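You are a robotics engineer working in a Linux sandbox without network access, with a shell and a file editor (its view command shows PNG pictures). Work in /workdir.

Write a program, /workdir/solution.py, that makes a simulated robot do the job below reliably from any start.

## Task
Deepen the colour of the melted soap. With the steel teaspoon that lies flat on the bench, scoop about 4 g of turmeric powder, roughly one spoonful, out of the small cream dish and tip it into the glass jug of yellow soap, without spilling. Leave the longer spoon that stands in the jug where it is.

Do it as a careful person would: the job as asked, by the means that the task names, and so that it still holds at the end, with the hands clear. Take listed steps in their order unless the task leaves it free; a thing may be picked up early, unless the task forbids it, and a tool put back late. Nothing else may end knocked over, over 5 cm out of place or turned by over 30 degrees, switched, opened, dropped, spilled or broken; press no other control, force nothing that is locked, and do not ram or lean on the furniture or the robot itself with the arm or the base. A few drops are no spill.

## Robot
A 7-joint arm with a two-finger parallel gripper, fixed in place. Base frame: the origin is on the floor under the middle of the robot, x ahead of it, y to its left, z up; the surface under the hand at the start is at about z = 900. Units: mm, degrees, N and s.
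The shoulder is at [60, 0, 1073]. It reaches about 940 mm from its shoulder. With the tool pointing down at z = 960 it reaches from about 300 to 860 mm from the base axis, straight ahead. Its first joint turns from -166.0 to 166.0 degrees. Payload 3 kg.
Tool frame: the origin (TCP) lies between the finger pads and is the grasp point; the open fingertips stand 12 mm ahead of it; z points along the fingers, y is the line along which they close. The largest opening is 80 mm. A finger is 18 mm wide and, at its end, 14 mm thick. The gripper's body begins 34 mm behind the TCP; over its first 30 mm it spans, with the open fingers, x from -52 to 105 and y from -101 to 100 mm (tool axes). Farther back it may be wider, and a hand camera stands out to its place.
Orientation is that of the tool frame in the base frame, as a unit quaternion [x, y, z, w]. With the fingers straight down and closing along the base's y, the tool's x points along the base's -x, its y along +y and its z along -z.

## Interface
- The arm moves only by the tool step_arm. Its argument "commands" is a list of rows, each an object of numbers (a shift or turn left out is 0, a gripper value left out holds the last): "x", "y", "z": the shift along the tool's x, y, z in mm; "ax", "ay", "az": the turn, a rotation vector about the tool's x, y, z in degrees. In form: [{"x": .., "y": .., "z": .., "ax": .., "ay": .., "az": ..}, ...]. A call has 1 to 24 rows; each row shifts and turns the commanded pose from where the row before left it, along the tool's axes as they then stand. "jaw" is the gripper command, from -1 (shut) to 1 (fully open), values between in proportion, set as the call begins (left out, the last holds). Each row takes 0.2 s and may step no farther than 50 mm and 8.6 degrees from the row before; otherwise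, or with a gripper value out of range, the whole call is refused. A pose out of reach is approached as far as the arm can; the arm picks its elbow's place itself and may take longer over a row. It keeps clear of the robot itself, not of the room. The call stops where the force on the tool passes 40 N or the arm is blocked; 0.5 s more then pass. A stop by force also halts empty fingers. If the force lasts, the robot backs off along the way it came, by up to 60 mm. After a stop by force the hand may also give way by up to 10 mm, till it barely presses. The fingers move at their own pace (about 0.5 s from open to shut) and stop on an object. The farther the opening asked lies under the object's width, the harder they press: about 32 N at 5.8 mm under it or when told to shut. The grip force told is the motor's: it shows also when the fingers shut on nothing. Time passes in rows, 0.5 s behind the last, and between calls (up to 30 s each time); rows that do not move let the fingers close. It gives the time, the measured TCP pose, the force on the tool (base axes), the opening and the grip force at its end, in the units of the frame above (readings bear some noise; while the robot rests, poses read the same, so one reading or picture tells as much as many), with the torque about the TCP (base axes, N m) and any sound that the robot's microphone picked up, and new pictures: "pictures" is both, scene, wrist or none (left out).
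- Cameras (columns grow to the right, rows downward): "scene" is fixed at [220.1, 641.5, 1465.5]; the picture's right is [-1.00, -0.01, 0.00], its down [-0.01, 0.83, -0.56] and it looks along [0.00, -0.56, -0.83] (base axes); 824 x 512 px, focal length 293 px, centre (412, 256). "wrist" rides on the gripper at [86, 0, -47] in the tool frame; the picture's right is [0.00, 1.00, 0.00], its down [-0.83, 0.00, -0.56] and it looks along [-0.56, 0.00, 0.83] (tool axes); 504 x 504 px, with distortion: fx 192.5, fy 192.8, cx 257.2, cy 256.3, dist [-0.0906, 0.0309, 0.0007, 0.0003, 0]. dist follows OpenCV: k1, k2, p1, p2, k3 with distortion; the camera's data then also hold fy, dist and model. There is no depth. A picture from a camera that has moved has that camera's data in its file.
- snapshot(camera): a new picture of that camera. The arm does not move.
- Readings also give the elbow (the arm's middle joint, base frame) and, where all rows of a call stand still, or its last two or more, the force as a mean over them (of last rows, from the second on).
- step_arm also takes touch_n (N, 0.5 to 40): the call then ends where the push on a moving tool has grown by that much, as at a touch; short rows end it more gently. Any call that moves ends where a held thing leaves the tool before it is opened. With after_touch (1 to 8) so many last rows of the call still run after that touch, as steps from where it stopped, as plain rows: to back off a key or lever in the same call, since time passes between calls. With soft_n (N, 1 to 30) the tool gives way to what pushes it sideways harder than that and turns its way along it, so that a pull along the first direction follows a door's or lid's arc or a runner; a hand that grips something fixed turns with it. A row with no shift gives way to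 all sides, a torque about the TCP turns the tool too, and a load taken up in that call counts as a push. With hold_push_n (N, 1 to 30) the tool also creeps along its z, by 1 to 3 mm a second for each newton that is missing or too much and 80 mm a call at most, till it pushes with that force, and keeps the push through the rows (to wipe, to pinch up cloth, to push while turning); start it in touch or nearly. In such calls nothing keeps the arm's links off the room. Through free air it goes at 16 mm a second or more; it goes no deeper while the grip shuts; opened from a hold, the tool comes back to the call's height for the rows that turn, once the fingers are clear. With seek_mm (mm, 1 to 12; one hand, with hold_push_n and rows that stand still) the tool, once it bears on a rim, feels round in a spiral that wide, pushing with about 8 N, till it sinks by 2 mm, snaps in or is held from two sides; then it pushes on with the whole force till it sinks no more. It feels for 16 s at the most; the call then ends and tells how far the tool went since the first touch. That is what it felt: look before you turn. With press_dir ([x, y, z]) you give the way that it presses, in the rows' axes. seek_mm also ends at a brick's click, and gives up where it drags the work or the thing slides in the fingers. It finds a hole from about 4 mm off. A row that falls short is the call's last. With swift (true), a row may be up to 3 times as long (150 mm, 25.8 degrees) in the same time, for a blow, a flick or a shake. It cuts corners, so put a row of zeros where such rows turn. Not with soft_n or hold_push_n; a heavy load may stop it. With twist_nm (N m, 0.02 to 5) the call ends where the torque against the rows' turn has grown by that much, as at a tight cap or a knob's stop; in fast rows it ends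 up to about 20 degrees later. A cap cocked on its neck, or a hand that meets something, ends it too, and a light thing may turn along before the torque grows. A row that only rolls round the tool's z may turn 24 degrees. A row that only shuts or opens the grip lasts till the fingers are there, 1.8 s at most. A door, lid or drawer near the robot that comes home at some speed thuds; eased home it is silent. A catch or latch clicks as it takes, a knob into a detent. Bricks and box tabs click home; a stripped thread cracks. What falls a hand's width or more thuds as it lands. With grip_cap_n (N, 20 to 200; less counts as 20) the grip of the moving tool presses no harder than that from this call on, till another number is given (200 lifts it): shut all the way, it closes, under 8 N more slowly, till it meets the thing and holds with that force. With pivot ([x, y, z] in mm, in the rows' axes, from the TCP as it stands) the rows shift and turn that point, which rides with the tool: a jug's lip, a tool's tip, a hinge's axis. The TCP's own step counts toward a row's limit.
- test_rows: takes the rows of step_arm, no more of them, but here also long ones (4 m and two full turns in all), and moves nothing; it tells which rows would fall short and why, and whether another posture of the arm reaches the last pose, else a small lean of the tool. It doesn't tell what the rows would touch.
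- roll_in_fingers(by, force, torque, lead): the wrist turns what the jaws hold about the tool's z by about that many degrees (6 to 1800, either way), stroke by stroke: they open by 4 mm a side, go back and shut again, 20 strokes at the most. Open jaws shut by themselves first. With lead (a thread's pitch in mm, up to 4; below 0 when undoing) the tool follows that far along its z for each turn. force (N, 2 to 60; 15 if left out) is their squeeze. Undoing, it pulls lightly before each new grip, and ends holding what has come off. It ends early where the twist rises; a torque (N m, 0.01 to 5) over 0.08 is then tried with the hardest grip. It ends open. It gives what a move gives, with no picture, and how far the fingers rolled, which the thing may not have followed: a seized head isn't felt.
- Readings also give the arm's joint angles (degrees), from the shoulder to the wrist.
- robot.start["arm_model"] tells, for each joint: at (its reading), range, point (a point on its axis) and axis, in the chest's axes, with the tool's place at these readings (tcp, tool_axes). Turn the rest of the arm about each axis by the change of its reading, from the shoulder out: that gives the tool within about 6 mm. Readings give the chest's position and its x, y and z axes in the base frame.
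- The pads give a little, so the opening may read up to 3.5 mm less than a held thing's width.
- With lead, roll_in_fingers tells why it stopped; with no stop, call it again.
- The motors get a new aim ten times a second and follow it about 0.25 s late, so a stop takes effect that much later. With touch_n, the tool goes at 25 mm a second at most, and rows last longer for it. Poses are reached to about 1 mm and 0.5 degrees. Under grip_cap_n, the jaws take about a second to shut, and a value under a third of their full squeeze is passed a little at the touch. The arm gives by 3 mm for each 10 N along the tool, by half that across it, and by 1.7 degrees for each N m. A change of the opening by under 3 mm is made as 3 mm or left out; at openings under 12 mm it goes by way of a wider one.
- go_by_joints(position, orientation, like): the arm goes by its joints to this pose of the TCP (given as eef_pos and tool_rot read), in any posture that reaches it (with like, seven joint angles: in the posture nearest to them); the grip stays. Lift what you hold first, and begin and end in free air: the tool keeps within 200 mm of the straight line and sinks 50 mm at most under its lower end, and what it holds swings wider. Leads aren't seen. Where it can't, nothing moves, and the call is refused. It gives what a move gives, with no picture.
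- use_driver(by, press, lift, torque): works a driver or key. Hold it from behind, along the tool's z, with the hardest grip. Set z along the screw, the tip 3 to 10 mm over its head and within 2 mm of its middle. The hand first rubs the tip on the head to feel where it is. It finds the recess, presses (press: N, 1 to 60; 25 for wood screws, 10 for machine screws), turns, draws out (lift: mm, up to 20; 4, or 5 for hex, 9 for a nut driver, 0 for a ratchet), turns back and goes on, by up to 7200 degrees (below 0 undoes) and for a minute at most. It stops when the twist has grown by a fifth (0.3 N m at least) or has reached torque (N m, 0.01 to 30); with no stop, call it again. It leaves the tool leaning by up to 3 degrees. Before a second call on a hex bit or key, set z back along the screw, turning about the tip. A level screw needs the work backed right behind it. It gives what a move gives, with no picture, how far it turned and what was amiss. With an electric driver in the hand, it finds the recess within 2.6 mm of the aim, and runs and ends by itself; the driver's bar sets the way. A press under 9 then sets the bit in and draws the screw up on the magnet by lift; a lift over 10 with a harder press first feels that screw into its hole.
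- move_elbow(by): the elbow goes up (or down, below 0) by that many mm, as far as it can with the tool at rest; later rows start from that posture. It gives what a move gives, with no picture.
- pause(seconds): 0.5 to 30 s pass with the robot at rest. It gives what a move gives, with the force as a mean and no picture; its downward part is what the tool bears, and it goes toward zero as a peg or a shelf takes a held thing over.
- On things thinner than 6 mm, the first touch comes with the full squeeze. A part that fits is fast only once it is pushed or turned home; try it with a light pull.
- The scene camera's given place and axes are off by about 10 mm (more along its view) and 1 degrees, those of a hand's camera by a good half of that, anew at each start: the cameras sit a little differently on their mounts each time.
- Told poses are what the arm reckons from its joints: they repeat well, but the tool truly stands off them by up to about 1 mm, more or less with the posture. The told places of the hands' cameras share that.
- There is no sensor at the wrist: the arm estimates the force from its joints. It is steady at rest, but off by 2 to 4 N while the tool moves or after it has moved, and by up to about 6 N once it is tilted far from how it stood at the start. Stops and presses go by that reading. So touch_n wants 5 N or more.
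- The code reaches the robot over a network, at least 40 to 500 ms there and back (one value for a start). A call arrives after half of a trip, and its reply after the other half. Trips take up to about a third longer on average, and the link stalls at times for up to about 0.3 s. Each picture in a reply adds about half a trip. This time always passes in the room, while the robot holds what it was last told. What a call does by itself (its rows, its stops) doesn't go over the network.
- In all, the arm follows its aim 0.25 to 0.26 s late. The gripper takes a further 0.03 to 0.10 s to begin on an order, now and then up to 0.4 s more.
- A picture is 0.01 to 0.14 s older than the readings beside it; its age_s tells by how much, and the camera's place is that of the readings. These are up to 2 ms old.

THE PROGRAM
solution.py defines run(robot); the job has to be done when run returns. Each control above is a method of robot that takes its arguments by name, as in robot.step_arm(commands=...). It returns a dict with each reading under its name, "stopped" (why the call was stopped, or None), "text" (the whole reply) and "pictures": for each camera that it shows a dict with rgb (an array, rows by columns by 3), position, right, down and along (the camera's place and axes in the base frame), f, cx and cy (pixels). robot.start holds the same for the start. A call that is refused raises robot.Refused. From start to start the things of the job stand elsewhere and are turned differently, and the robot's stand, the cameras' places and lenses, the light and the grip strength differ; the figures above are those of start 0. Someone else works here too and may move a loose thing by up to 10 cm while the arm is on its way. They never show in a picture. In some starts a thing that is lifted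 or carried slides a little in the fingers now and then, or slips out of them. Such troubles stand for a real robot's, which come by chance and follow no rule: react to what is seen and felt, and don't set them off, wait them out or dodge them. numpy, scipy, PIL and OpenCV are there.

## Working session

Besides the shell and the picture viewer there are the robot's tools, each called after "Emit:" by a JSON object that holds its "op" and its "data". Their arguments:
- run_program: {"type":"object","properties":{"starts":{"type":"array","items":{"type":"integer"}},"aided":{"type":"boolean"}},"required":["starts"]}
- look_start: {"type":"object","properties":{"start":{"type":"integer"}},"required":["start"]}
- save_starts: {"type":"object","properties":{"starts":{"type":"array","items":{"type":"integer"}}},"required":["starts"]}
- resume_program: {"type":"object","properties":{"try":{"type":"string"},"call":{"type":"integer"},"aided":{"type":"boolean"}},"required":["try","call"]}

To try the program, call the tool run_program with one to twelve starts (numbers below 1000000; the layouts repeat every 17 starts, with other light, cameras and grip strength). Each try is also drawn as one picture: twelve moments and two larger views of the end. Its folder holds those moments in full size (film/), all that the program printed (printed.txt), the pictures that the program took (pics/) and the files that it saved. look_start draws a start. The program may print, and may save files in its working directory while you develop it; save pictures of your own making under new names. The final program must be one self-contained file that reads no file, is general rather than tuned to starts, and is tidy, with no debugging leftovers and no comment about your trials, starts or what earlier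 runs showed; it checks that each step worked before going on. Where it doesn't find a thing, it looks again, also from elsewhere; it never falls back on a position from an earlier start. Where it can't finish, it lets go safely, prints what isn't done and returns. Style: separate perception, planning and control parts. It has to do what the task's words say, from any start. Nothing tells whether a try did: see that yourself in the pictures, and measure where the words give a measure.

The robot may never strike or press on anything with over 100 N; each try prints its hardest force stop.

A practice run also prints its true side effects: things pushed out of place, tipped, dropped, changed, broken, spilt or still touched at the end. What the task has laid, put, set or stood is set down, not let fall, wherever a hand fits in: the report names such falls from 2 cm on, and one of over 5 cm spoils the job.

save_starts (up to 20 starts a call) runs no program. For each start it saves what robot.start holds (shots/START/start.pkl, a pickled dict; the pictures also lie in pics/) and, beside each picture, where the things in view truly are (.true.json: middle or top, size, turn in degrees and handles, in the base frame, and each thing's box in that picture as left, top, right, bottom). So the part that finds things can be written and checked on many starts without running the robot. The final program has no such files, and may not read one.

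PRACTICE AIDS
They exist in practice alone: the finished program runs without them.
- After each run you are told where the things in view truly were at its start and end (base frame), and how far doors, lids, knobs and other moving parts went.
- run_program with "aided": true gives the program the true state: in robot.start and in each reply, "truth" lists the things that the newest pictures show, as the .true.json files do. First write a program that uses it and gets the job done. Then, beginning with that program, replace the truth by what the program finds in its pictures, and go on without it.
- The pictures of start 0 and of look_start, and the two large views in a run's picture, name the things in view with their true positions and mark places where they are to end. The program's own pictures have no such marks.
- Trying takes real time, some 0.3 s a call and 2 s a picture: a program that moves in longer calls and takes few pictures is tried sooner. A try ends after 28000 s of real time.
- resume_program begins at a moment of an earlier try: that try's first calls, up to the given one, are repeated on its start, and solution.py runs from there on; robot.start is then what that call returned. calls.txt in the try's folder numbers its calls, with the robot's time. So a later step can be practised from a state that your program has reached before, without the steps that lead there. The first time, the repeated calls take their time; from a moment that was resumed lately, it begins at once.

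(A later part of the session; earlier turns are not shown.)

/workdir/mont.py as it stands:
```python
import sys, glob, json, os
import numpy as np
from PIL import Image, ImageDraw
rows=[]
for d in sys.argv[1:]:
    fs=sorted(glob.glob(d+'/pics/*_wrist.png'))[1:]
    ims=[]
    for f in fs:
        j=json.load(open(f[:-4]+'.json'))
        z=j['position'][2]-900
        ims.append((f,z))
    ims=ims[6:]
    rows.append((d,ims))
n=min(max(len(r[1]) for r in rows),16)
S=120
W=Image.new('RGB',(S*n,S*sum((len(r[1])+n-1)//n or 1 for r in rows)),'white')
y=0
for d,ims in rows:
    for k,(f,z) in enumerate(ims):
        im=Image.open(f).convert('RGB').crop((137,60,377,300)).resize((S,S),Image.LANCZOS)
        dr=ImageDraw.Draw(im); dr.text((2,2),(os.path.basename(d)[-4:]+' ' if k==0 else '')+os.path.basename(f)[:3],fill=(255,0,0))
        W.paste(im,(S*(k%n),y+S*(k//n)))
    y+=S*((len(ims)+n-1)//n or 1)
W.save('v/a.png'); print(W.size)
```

Emit:
{"op": "run_program", "data": {"starts": [1094,1095,1096,1097,1098,1099,1100,1101,1102,1103], "aided": false}}

```text
start 1094: the program ran to its end; ended at 96 s after 55 calls; force stops 0; side effects: none; picture: runs/057_start1094/film.png
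truly, at the start (base frame, mm): teaspoon middle [8.0, 571.0, 907.0], turned 110.0 degrees; small dish middle [305.0, 337.0, 916.0], turned -38.0 degrees; glass measuring jug middle [558.0, 461.0, 954.0], turned 151.0 degrees; kitchen scale tare button middle [208.0, 675.0, 919.0], slid to -0.0 (shut 0.0, open 2.0)
truly, at the end (base frame, mm): teaspoon middle [8.0, 571.0, 907.0], turned 110.0 degrees; small dish middle [305.0, 337.0, 916.0], turned -38.0 degrees; glass measuring jug middle [558.0, 461.0, 954.0], turned 151.0 degrees; kitchen scale tare button middle [208.0, 675.0, 919.0], slid to -0.0 (shut 0.0, open 2.0); kitchen scale middle [230.0, 774.0, 909.0], turned -45.0 degrees; microwave time dial middle [64.0, 943.0, 1046.0], turned to 0.0 degrees (shut 0.0, open 330.0); microwave start button middle [86.0, 934.0, 946.0], slid to -0.0 (shut 0.0, open 2.0)
truly, parts that move: kitchen scale tare button slides from 0 (shut) to 2 (open) mm: -0 at the start, -0 to -0 on the way, -0 at the end; spray button slides from 0 (shut) to 6 (open) mm: -0 at the start, -0 to -0 on the way, -0 at the end; microwave time dial turns from 0 (shut) to 330 (open) degrees: 0 at the start, 0 to 0 on the way, 0 at the end; microwave start button slides from 0 (shut) to 2 (open) mm: -0 at the start, -0 to -0 on the way, -0 at the end

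start 1095: the program ran to its end; ended at 87 s after 59 calls; force stops 0; side effects: none; picture: runs/057_start1095/film.png
truly, at the start (base frame, mm): teaspoon middle [-11.0, 514.0, 907.0], turned 103.0 degrees; small dish middle [241.0, 360.0, 916.0], turned -134.0 degrees; glass measuring jug middle [523.0, 426.0, 954.0], turned 151.0 degrees; stirring spoon middle [531.0, 460.0, 965.0], turned -147.0 degrees; soap mould middle [658.0, 198.0, 914.0], turned -45.0 degrees; lemongrass oil bottle middle [609.0, 485.0, 939.0], turned -35.0 degrees; soap mould middle [728.0, 269.0, 914.0], turned -45.0 degrees; black bottle cap middle [675.0, 466.0, 908.0], turned -45.0 degrees
truly, at the end (base frame, mm): teaspoon middle [-10.0, 514.0, 907.0], turned 103.0 degrees; small dish middle [241.0, 360.0, 916.0], turned -134.0 degrees; glass measuring jug middle [523.0, 426.0, 954.0], turned 151.0 degrees; kitchen scale tare button middle [173.0, 639.0, 919.0], slid to -0.0 (shut 0.0, open 2.0); kitchen scale middle [194.0, 739.0, 909.0], turned -45.0 degrees
truly, parts that move: spray button slides from 0 (shut) to 6 (open) mm: -0 at the start, -0 to -0 on the way, -0 at the end; kitchen scale tare button slides from 0 (shut) to 2 (open) mm: -0 at the start, -0 to -0 on the way, -0 at the end; microwave time dial turns from 0 (shut) to 330 (open) degrees: 0 at the start, 0 to 0 on the way, 0 at the end; microwave start button slides from 0 (shut) to 2 (open) mm: -0 at the start, -0 to -0 on the way, -0 at the end

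start 1096: the program ran to its end; ended at 94 s after 57 calls; force stops 0; side effects: none; picture: runs/057_start1096/film.png
truly, at the start (base frame, mm): teaspoon middle [338.0, 352.0, 907.0], turned -150.0 degrees; small dish middle [599.0, 216.0, 916.0], turned 22.0 degrees; glass measuring jug middle [671.0, -69.0, 954.0], turned 106.0 degrees; stirring spoon middle [701.0, -51.0, 965.0], turned 168.0 degrees; lemongrass oil bottle middle [774.0, -88.0, 939.0], turned -80.0 degrees; kitchen scale tare button middle [574.0, 330.0, 919.0], slid to -0.0 (shut 0.0, open 2.0); soap mould middle [605.0, -325.0, 914.0], turned -90.0 degrees
truly, at the end (base frame, mm): teaspoon middle [336.0, 350.0, 907.0], turned -150.0 degrees; small dish middle [599.0, 216.0, 916.0], turned 22.0 degrees; glass measuring jug middle [671.0, -69.0, 954.0], turned 106.0 degrees; kitchen scale tare button middle [574.0, 330.0, 919.0], slid to -0.0 (shut 0.0, open 2.0); kitchen scale middle [660.0, 385.0, 909.0], turned -90.0 degrees; microwave time dial middle [663.0, 621.0, 1046.0], turned to 0.0 degrees (shut 0.0, open 330.0); microwave start button middle [672.0, 599.0, 946.0], slid to -0.0 (shut 0.0, open 2.0)
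truly, parts that move: kitchen scale tare button slides from 0 (shut) to 2 (open) mm: -0 at the start, -0 to -0 on the way, -0 at the end; microwave time dial turns from 0 (shut) to 330 (open) degrees: 0 at the start, 0 to 0 on the way, 0 at the end; microwave start button slides from 0 (shut) to 2 (open) mm: -0 at the start, -0 to -0 on the way, -0 at the end; microwave stop button slides from 0 (shut) to 2 (open) mm: -0 at the start, -0 to -0 on the way, -0 at the end; spray button slides from 0 (shut) to 6 (open) mm: -0 at the start, -0 to -0 on the way, -0 at the end

start 1097: the program ran to its end; ended at 145 s after 90 calls; force stops 0; side effects: none; picture: runs/057_start1097/film.png
truly, at the start (base frame, mm): teaspoon middle [57.0, 576.0, 907.0], turned -132.0 degrees; small dish middle [406.0, 329.0, 916.0], turned -85.0 degrees; glass measuring jug middle [558.0, 461.0, 954.0], turned 152.0 degrees
truly, at the end (base frame, mm): teaspoon middle [46.0, 638.0, 907.0], turned -131.0 degrees; small dish middle [406.0, 329.0, 916.0], turned -85.0 degrees; glass measuring jug middle [558.0, 461.0, 954.0], turned 152.0 degrees; kitchen scale tare button middle [208.0, 675.0, 919.0], slid to -0.0 (shut 0.0, open 2.0); kitchen scale middle [230.0, 774.0, 909.0], turned -45.0 degrees; microwave time dial middle [64.0, 943.0, 1046.0], turned to 0.0 degrees (shut 0.0, open 330.0); microwave start button middle [86.0, 934.0, 946.0], slid to -0.0 (shut 0.0, open 2.0); microwave stop button middle [55.0, 965.0, 946.0], slid to -0.0 (shut 0.0, open 2.0)
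truly, parts that move: spray button slides from 0 (shut) to 6 (open) mm: -0 at the start, -0 to -0 on the way, -0 at the end; kitchen scale tare button slides from 0 (shut) to 2 (open) mm: -0 at the start, -0 to -0 on the way, -0 at the end; microwave time dial turns from 0 (shut) to 330 (open) degrees: 0 at the start, 0 to 0 on the way, 0 at the end; microwave start button slides from 0 (shut) to 2 (open) mm: -0 at the start, -0 to -0 on the way, -0 at the end; microwave stop button slides from 0 (shut) to 2 (open) mm: -0 at the start, -0 to -0 on the way, -0 at the end

start 1098: the program ran to its end; ended at 74 s after 55 calls; force stops 0; side effects: none; picture: runs/057_start1098/film.png
truly, at the start (base frame, mm): teaspoon middle [-10.0, 581.0, 907.0], turned -40.0 degrees; small dish middle [234.0, 535.0, 916.0], turned -156.0 degrees; glass measuring jug middle [487.0, 461.0, 954.0], turned 151.0 degrees; soap mould middle [622.0, 233.0, 914.0], turned -45.0 degrees; stirring spoon middle [496.0, 495.0, 965.0], turned -147.0 degrees
truly, at the end (base frame, mm): teaspoon middle [-9.0, 582.0, 907.0], turned -40.0 degrees; small dish middle [234.0, 535.0, 916.0], turned -156.0 degrees; glass measuring jug middle [487.0, 461.0, 954.0], turned 151.0 degrees; kitchen scale tare button middle [137.0, 675.0, 919.0], slid to -0.0 (shut 0.0, open 2.0); kitchen scale middle [159.0, 774.0, 909.0], turned -45.0 degrees; microwave time dial middle [-6.0, 943.0, 1046.0], turned to 0.0 degrees (shut 0.0, open 330.0); microwave start button middle [16.0, 934.0, 946.0], slid to -0.0 (shut 0.0, open 2.0); microwave stop button middle [-15.0, 965.0, 946.0], slid to -0.0 (shut 0.0, open 2.0)
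truly, parts that move: spray button slides from 0 (shut) to 6 (open) mm: -0 at the start, -0 to -0 on the way, -0 at the end; kitchen scale tare button slides from 0 (shut) to 2 (open) mm: -0 at the start, -0 to -0 on the way, -0 at the end; microwave time dial turns from 0 (shut) to 330 (open) degrees: 0 at the start, 0 to 0 on the way, 0 at the end; microwave start button slides from 0 (shut) to 2 (open) mm: -0 at the start, -0 to -0 on the way, -0 at the end; microwave stop button slides from 0 (shut) to 2 (open) mm: -0 at the start, -0 to -0 on the way, -0 at the end

start 1099: the program ran to its end; ended at 225 s after 132 calls; force stops 0; side effects: none; picture: runs/057_start1099/film.png
truly, at the start (base frame, mm): teaspoon middle [172.0, 556.0, 907.0], turned 177.0 degrees; small dish middle [175.0, 376.0, 916.0], turned 77.0 degrees; glass measuring jug middle [558.0, 461.0, 954.0], turned 152.0 degrees; kitchen scale tare button middle [208.0, 675.0, 919.0], slid to -0.0 (shut 0.0, open 2.0); kitchen scale middle [230.0, 774.0, 909.0], turned -45.0 degrees
truly, at the end (base frame, mm): teaspoon middle [173.0, 557.0, 907.0], turned 176.0 degrees; small dish middle [175.0, 376.0, 916.0], turned 77.0 degrees; glass measuring jug middle [558.0, 461.0, 954.0], turned 152.0 degrees; kitchen scale tare button middle [208.0, 675.0, 919.0], slid to -0.0 (shut 0.0, open 2.0); kitchen scale middle [230.0, 774.0, 909.0], turned -45.0 degrees; stirring spoon middle [567.0, 496.0, 965.0], turned -147.0 degrees; microwave time dial middle [64.0, 943.0, 1046.0], turned to 0.0 degrees (shut 0.0, open 330.0)
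truly, parts that move: kitchen scale tare button slides from 0 (shut) to 2 (open) mm: -0 at the start, -0 to -0 on the way, -0 at the end; spray button slides from 0 (shut) to 6 (open) mm: -0 at the start, -0 to -0 on the way, -0 at the end; microwave time dial turns from 0 (shut) to 330 (open) degrees: 0 at the start, 0 to 0 on the way, 0 at the end

start 1100: the program ran to its end; ended at 73 s after 55 calls; force stops 0; side effects: none; picture: runs/057_start1100/film.png
truly, at the start (base frame, mm): teaspoon middle [234.0, 264.0, 907.0], turned -24.0 degrees; small dish middle [251.0, 402.0, 916.0], turned -90.0 degrees; glass measuring jug middle [558.0, 390.0, 954.0], turned 151.0 degrees; soap mould middle [693.0, 163.0, 914.0], turned -45.0 degrees; soap mould middle [781.0, 74.0, 914.0], turned -45.0 degrees; stirring spoon middle [567.0, 425.0, 965.0], turned -147.0 degrees; soap mould middle [764.0, 233.0, 914.0], turned -45.0 degrees
truly, at the end (base frame, mm): teaspoon middle [233.0, 263.0, 907.0], turned -24.0 degrees; small dish middle [251.0, 402.0, 916.0], turned -90.0 degrees; glass measuring jug middle [558.0, 390.0, 954.0], turned 151.0 degrees; kitchen scale tare button middle [208.0, 604.0, 919.0], slid to -0.0 (shut 0.0, open 2.0); stirring spoon middle [567.0, 425.0, 965.0], turned -147.0 degrees
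truly, parts that move: spray button slides from 0 (shut) to 6 (open) mm: -0 at the start, -0 to -0 on the way, -0 at the end; kitchen scale tare button slides from 0 (shut) to 2 (open) mm: -0 at the start, -0 to -0 on the way, -0 at the end; microwave start button slides from 0 (shut) to 2 (open) mm: -0 at the start, -0 to -0 on the way, -0 at the end; microwave time dial turns from 0 (shut) to 330 (open) degrees: 0 at the start, 0 to 0 on the way, 0 at the end; microwave stop button slides from 0 (shut) to 2 (open) mm: -0 at the start, -0 to -0 on the way, -0 at the end

start 1101: the program ran to its end; ended at 98 s after 82 calls; force stops 0; side effects: none; picture: runs/057_start1101/film.png
truly, at the start (base frame, mm): teaspoon middle [62.0, 508.0, 907.0], turned 117.0 degrees; small dish middle [484.0, 592.0, 916.0], turned 62.0 degrees; glass measuring jug middle [593.0, 426.0, 954.0], turned 151.0 degrees; stirring spoon middle [602.0, 460.0, 965.0], turned -147.0 degrees; kitchen scale tare button middle [243.0, 639.0, 919.0], slid to -0.0 (shut 0.0, open 2.0)
truly, at the end (base frame, mm): teaspoon middle [63.0, 508.0, 907.0], turned 102.0 degrees; small dish middle [484.0, 592.0, 916.0], turned 62.0 degrees; glass measuring jug middle [593.0, 426.0, 954.0], turned 151.0 degrees; kitchen scale tare button middle [243.0, 639.0, 919.0], slid to -0.0 (shut 0.0, open 2.0); kitchen scale middle [265.0, 739.0, 909.0], turned -45.0 degrees
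truly, parts that move: kitchen scale tare button slides from 0 (shut) to 2 (open) mm: -0 at the start, -0 to -0 on the way, -0 at the end; spray button slides from 0 (shut) to 6 (open) mm: -0 at the start, -0 to -0 on the way, -0 at the end; microwave start button slides from 0 (shut) to 2 (open) mm: -0 at the start, -0 to -0 on the way, -0 at the end; microwave time dial turns from 0 (shut) to 330 (open) degrees: 0 at the start, 0 to 0 on the way, 0 at the end

start 1102: the program ran to its end; ended at 106 s after 56 calls; force stops 0; side effects: none; picture: runs/057_start1102/film.png
truly, at the start (base frame, mm): teaspoon middle [52.0, 692.0, 907.0], turned -78.0 degrees; small dish middle [329.0, 709.0, 916.0], turned 79.0 degrees; glass measuring jug middle [558.0, 532.0, 954.0], turned 152.0 degrees; kitchen scale tare button middle [208.0, 745.0, 919.0], slid to -0.0 (shut 0.0, open 2.0)
truly, at the end (base frame, mm): teaspoon middle [52.0, 692.0, 907.0], turned -78.0 degrees; small dish middle [329.0, 709.0, 916.0], turned 79.0 degrees; glass measuring jug middle [558.0, 532.0, 954.0], turned 152.0 degrees; kitchen scale tare button middle [208.0, 745.0, 919.0], slid to -0.0 (shut 0.0, open 2.0); kitchen scale middle [229.0, 845.0, 909.0], turned -45.0 degrees; microwave time dial middle [64.0, 1014.0, 1046.0], turned to 0.0 degrees (shut 0.0, open 330.0); microwave start button middle [86.0, 1005.0, 946.0], slid to -0.0 (shut 0.0, open 2.0); microwave stop button middle [55.0, 1036.0, 946.0], slid to -0.0 (shut 0.0, open 2.0)
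truly, parts that move: kitchen scale tare button slides from 0 (shut) to 2 (open) mm: -0 at the start, -0 to -0 on the way, -0 at the end; microwave time dial turns from 0 (shut) to 330 (open) degrees: 0 at the start, 0 to 0 on the way, 0 at the end; microwave start button slides from 0 (shut) to 2 (open) mm: -0 at the start, -0 to -0 on the way, -0 at the end; microwave stop button slides from 0 (shut) to 2 (open) mm: -0 at the start, -0 to -0 on the way, -0 at the end

start 1103: the program ran to its end; ended at 115 s after 77 calls; force stops 0; side effects: none; picture: runs/057_start1103/film.png
truly, at the start (base frame, mm): teaspoon middle [275.0, 482.0, 907.0], turned 34.0 degrees; small dish middle [384.0, 315.0, 916.0], turned -23.0 degrees; glass measuring jug middle [523.0, 426.0, 954.0], turned 151.0 degrees; soap mould middle [658.0, 198.0, 914.0], turned -45.0 degrees; soap mould middle [746.0, 110.0, 914.0], turned -45.0 degrees; soap mould middle [728.0, 269.0, 914.0], turned -45.0 degrees; stirring spoon middle [531.0, 460.0, 965.0], turned -147.0 degrees; soap mould middle [817.0, 180.0, 914.0], turned -45.0 degrees; spray button middle [806.0, 417.0, 1035.0], slid to -0.0 (shut 0.0, open 6.0)
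truly, at the end (base frame, mm): teaspoon middle [186.0, 516.0, 907.0], turned 34.0 degrees; small dish middle [384.0, 315.0, 916.0], turned -23.0 degrees; glass measuring jug middle [523.0, 426.0, 954.0], turned 151.0 degrees; kitchen scale tare button middle [173.0, 639.0, 919.0], slid to -0.0 (shut 0.0, open 2.0); kitchen scale middle [194.0, 739.0, 909.0], turned -45.0 degrees; stirring spoon middle [531.0, 460.0, 965.0], turned -147.0 degrees
truly, parts that move: spray button slides from 0 (shut) to 6 (open) mm: -0 at the start, -0 to -0 on the way, -0 at the end; kitchen scale tare button slides from 0 (shut) to 2 (open) mm: -0 at the start, -0 to -0 on the way, -0 at the end; microwave time dial turns from 0 (shut) to 330 (open) degrees: 0 at the start, 0 to 0 on the way, 0 at the end; microwave start button slides from 0 (shut) to 2 (open) mm: -0 at the start, -0 to -0 on the way, -0 at the end
```

```bash
cd /workdir && for d in runs/057_*; do echo $d $(wc -l < $d/calls.txt) $(md5sum < $d/solution.py | cut -c1-8) "[$(cat $d/printed.txt)]"; done; sed -i 's/ims=ims\[6:\]/ims=ims[4:]/' mont.py; python3 mont.py runs/057_*
```

```text
runs/057_start1094 55 7241ca46 []
runs/057_start1095 59 7241ca46 []
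runs/057_start1096 57 7241ca46 []
runs/057_start1097 90 7241ca46 []
runs/057_start1098 55 7241ca46 []
runs/057_start1099 132 7241ca46 []
runs/057_start1100 55 7241ca46 []
runs/057_start1101 81 7241ca46 []
runs/057_start1102 56 7241ca46 []
runs/057_start1103 77 7241ca46 []
(1920, 1440)
```

View /workdir/v/a.png

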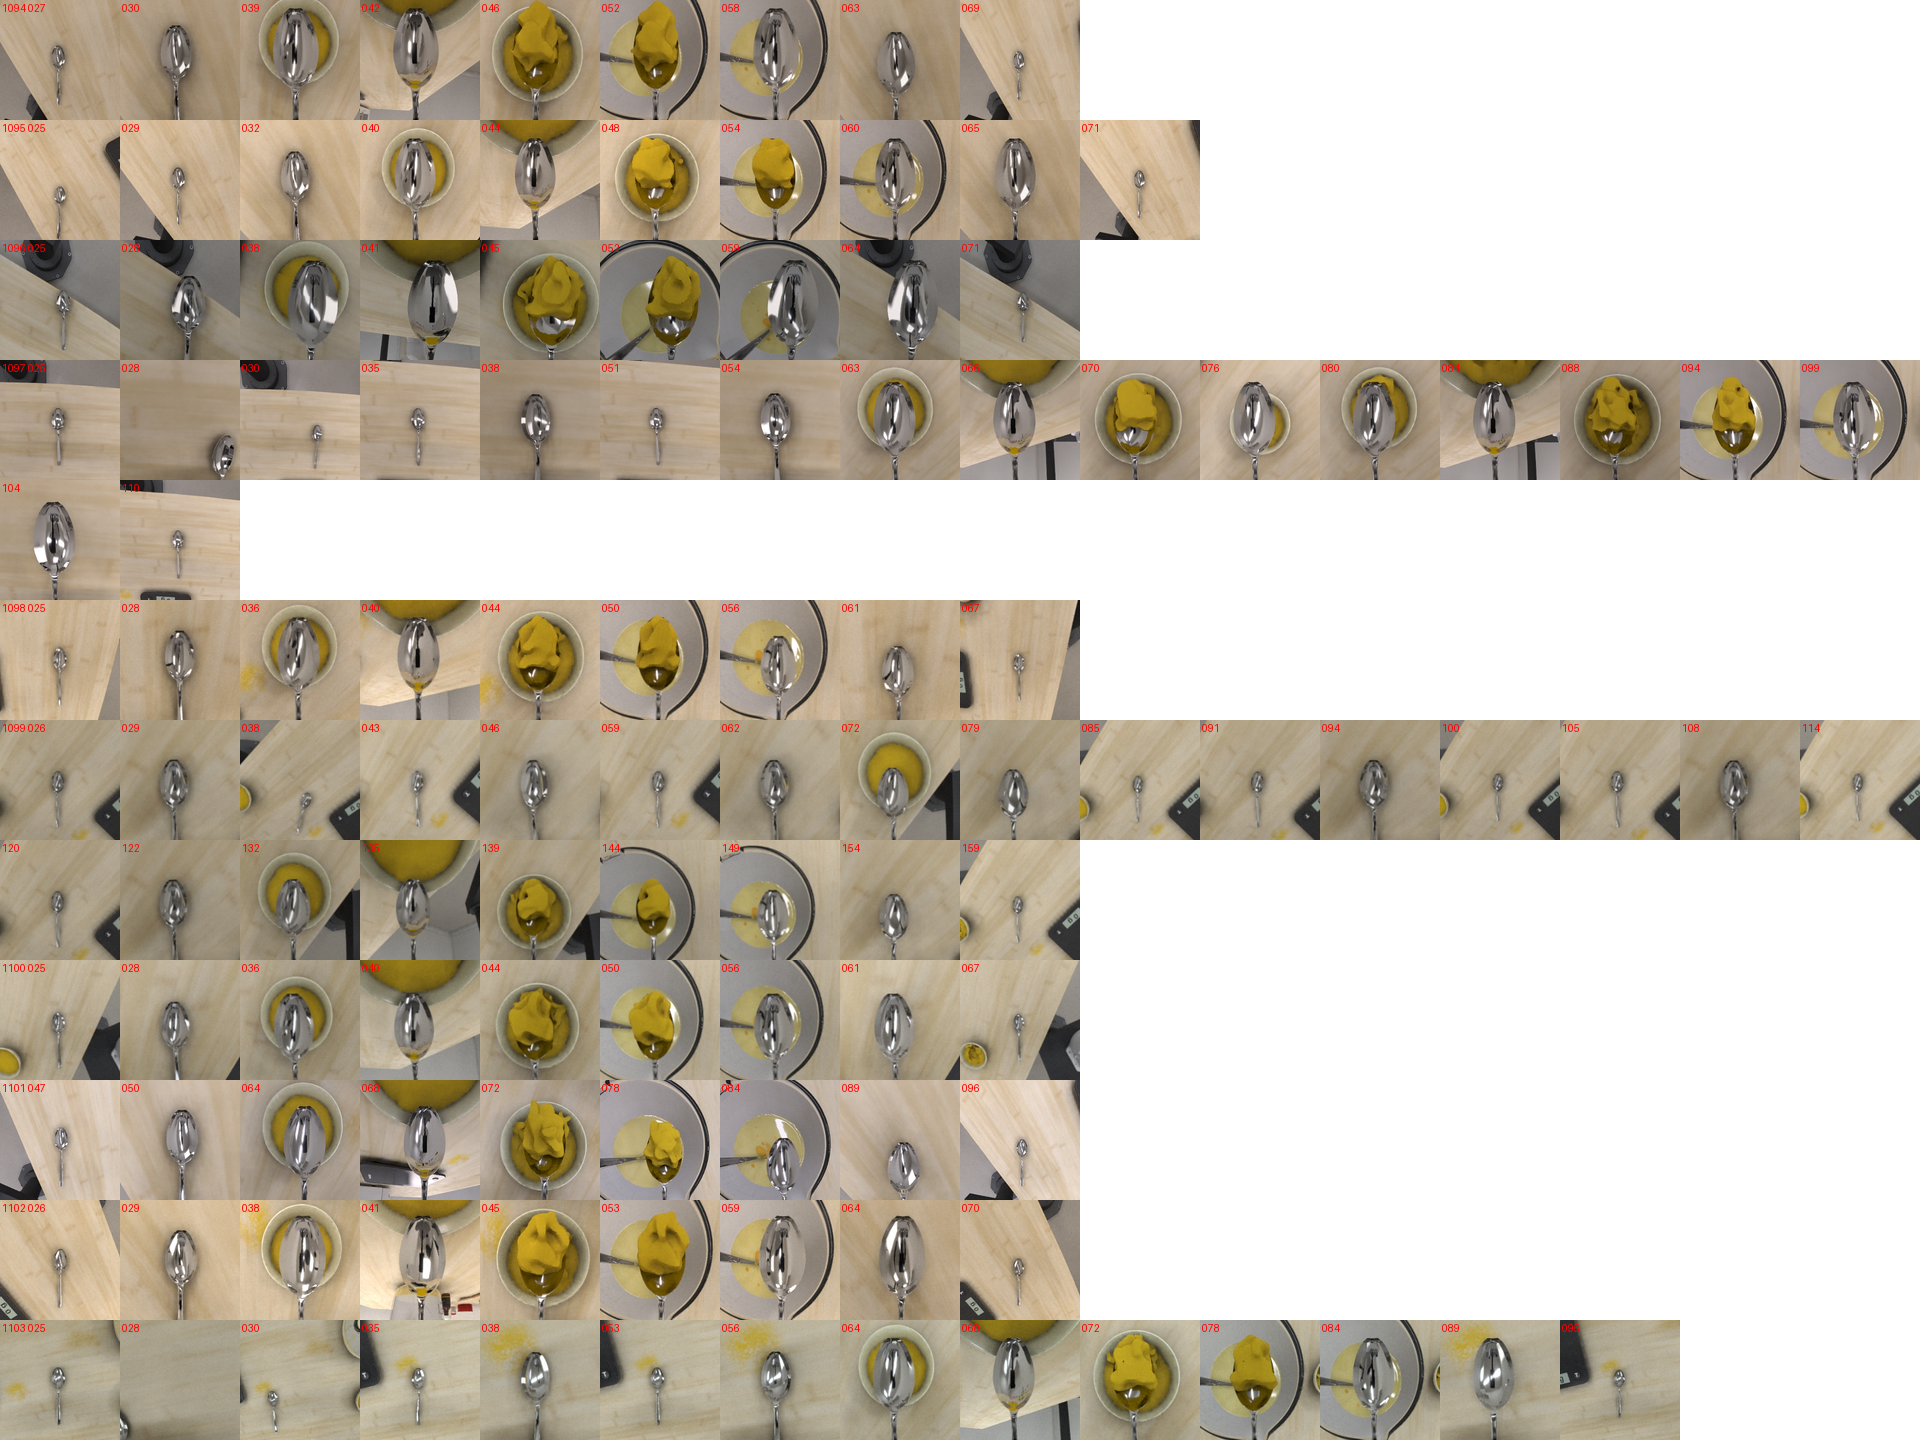

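```bash
cd /workdir && awk '$4!="test_rows"{printf "%s:%s:%s ", $1,$2,substr($4,1,4)}' runs/057_start1099/calls.txt | fold -w 200; echo; python3 - <<'EOF'
import glob, json
from PIL import Image, ImageDraw
ds=sorted(glob.glob('runs/057_*'))
W=Image.new('RGB',(640*3,400*4),'white')
for k,d in enumerate(ds):
    im=Image.open(d+'/film.png').convert('RGB'); im=im.crop((0,im.height-400,640,im.height))
    ImageDraw.Draw(im).text((4,4),d[-4:],fill=(255,0,0)); W.paste(im,(640*(k%3),400*(k//3)))
W.save('v/b.png')
EOF
md5sum solution.py
```

```text
1:0.9:step 3:5.2:step 5:5.9:snap 7:9.2:step 9:9.9:snap 11:13.5:step 13:14.1:snap 15:17.6:step 17:18.3:snap 18:22.2:step 20:27.7:step 22:28.4:snap 23:34.5:step 24:34.8:snap 25:38.6:step 26:39.8:step 27
:41.6:step 29:43.6:step 30:45.6:step 31:46.0:snap 32:47.6:step 34:49.5:step 36:50.2:snap 37:56.4:step 38:56.7:snap 39:59.7:step 40:60.9:step 41:62.7:step 42:65.3:step 43:67.4:step 44:69.0:step 45:70.2
:step 47:72.8:step 49:73.4:snap 50:79.5:step 51:79.9:snap 52:83.4:step 53:84.7:step 54:86.5:step 56:90.5:step 57:94.3:step 59:94.8:snap 61:99.1:step 62:102.7:step 64:103.5:snap 65:107.2:step 66:108.4:
step 67:110.6:step 68:112.6:step 69:113.0:snap 70:114.4:step 72:116.3:step 74:116.9:snap 75:123.1:step 76:123.4:snap 77:126.9:step 78:128.1:step 79:129.8:step 80:132.4:step 81:132.8:snap 82:134.3:step
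 84:136.2:step 86:136.8:snap 87:142.9:step 88:143.3:snap 89:146.5:step 90:147.8:step 91:149.3:step 92:151.9:step 93:152.2:snap 94:153.7:step 96:155.7:step 98:156.3:snap 99:162.4:step 100:162.7:snap 10
1:166.1:step 102:167.3:step 103:169.1:step 105:173.1:step 106:176.7:step 108:177.4:snap 110:180.4:step 111:180.7:snap 112:186.6:step 113:188.2:step 114:188.5:snap 115:191.0:step 117:195.6:step 119:196
.2:snap 120:201.5:step 121:203.3:step 122:206.9:step 123:207.2:snap 125:214.6:step 127:215.2:snap 128:218.4:step 129:219.6:step 130:221.9:step 131:223.9:step 132:224.2:snap 
7241ca460a93efed19e13a78f6a1ff6c  solution.py
```

View /workdir/v/b.png

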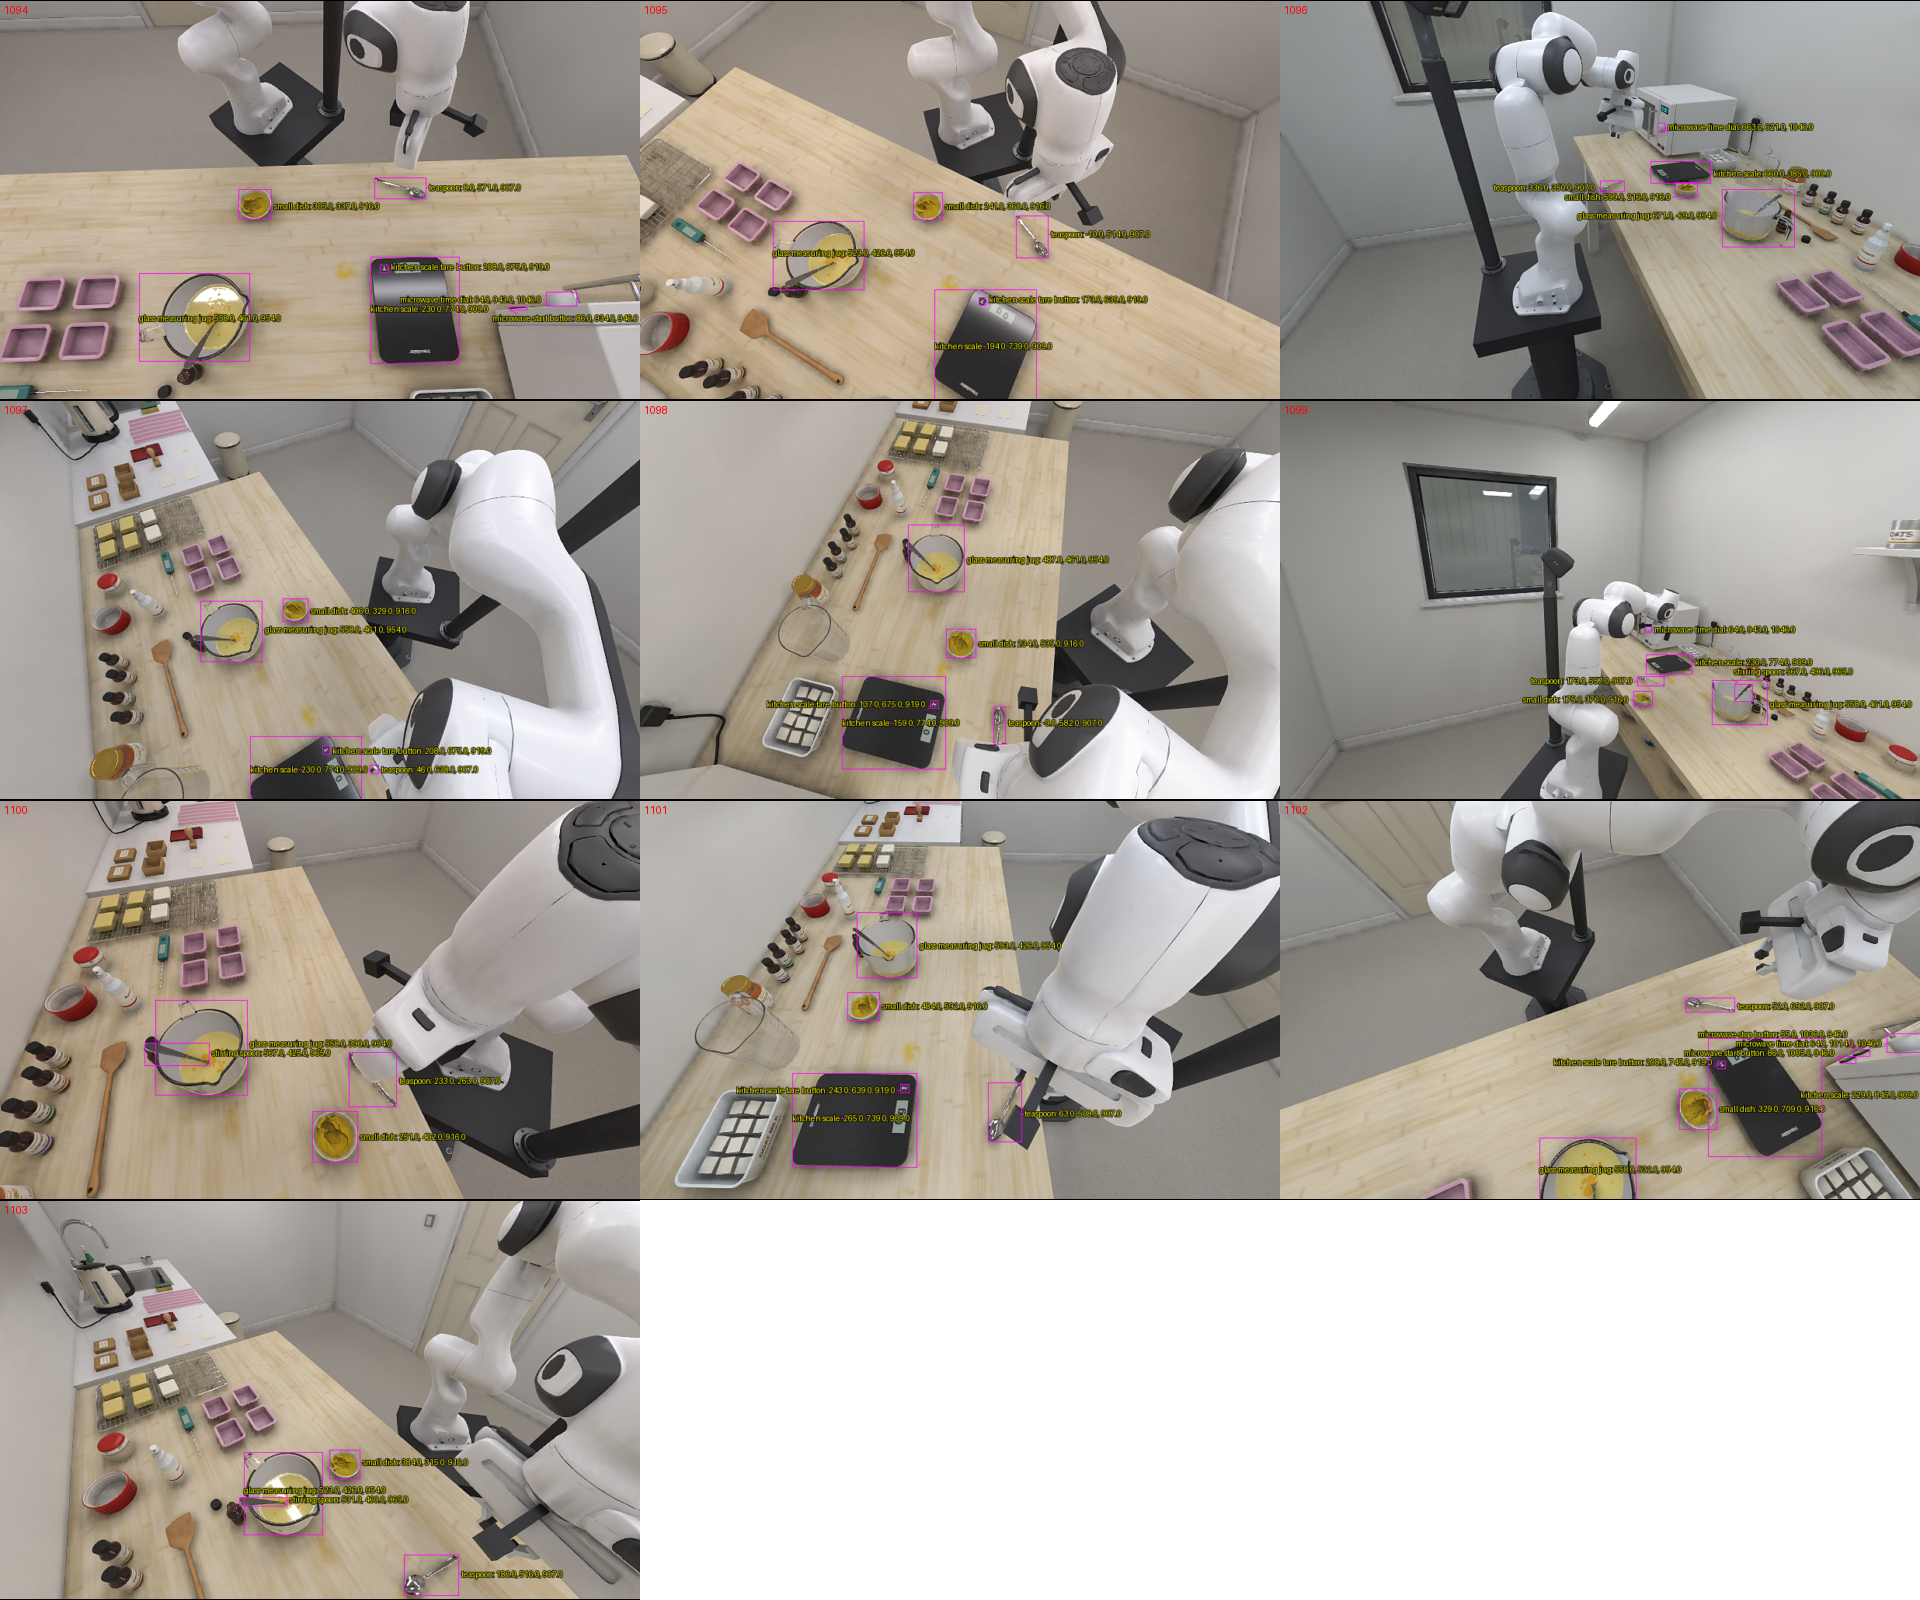

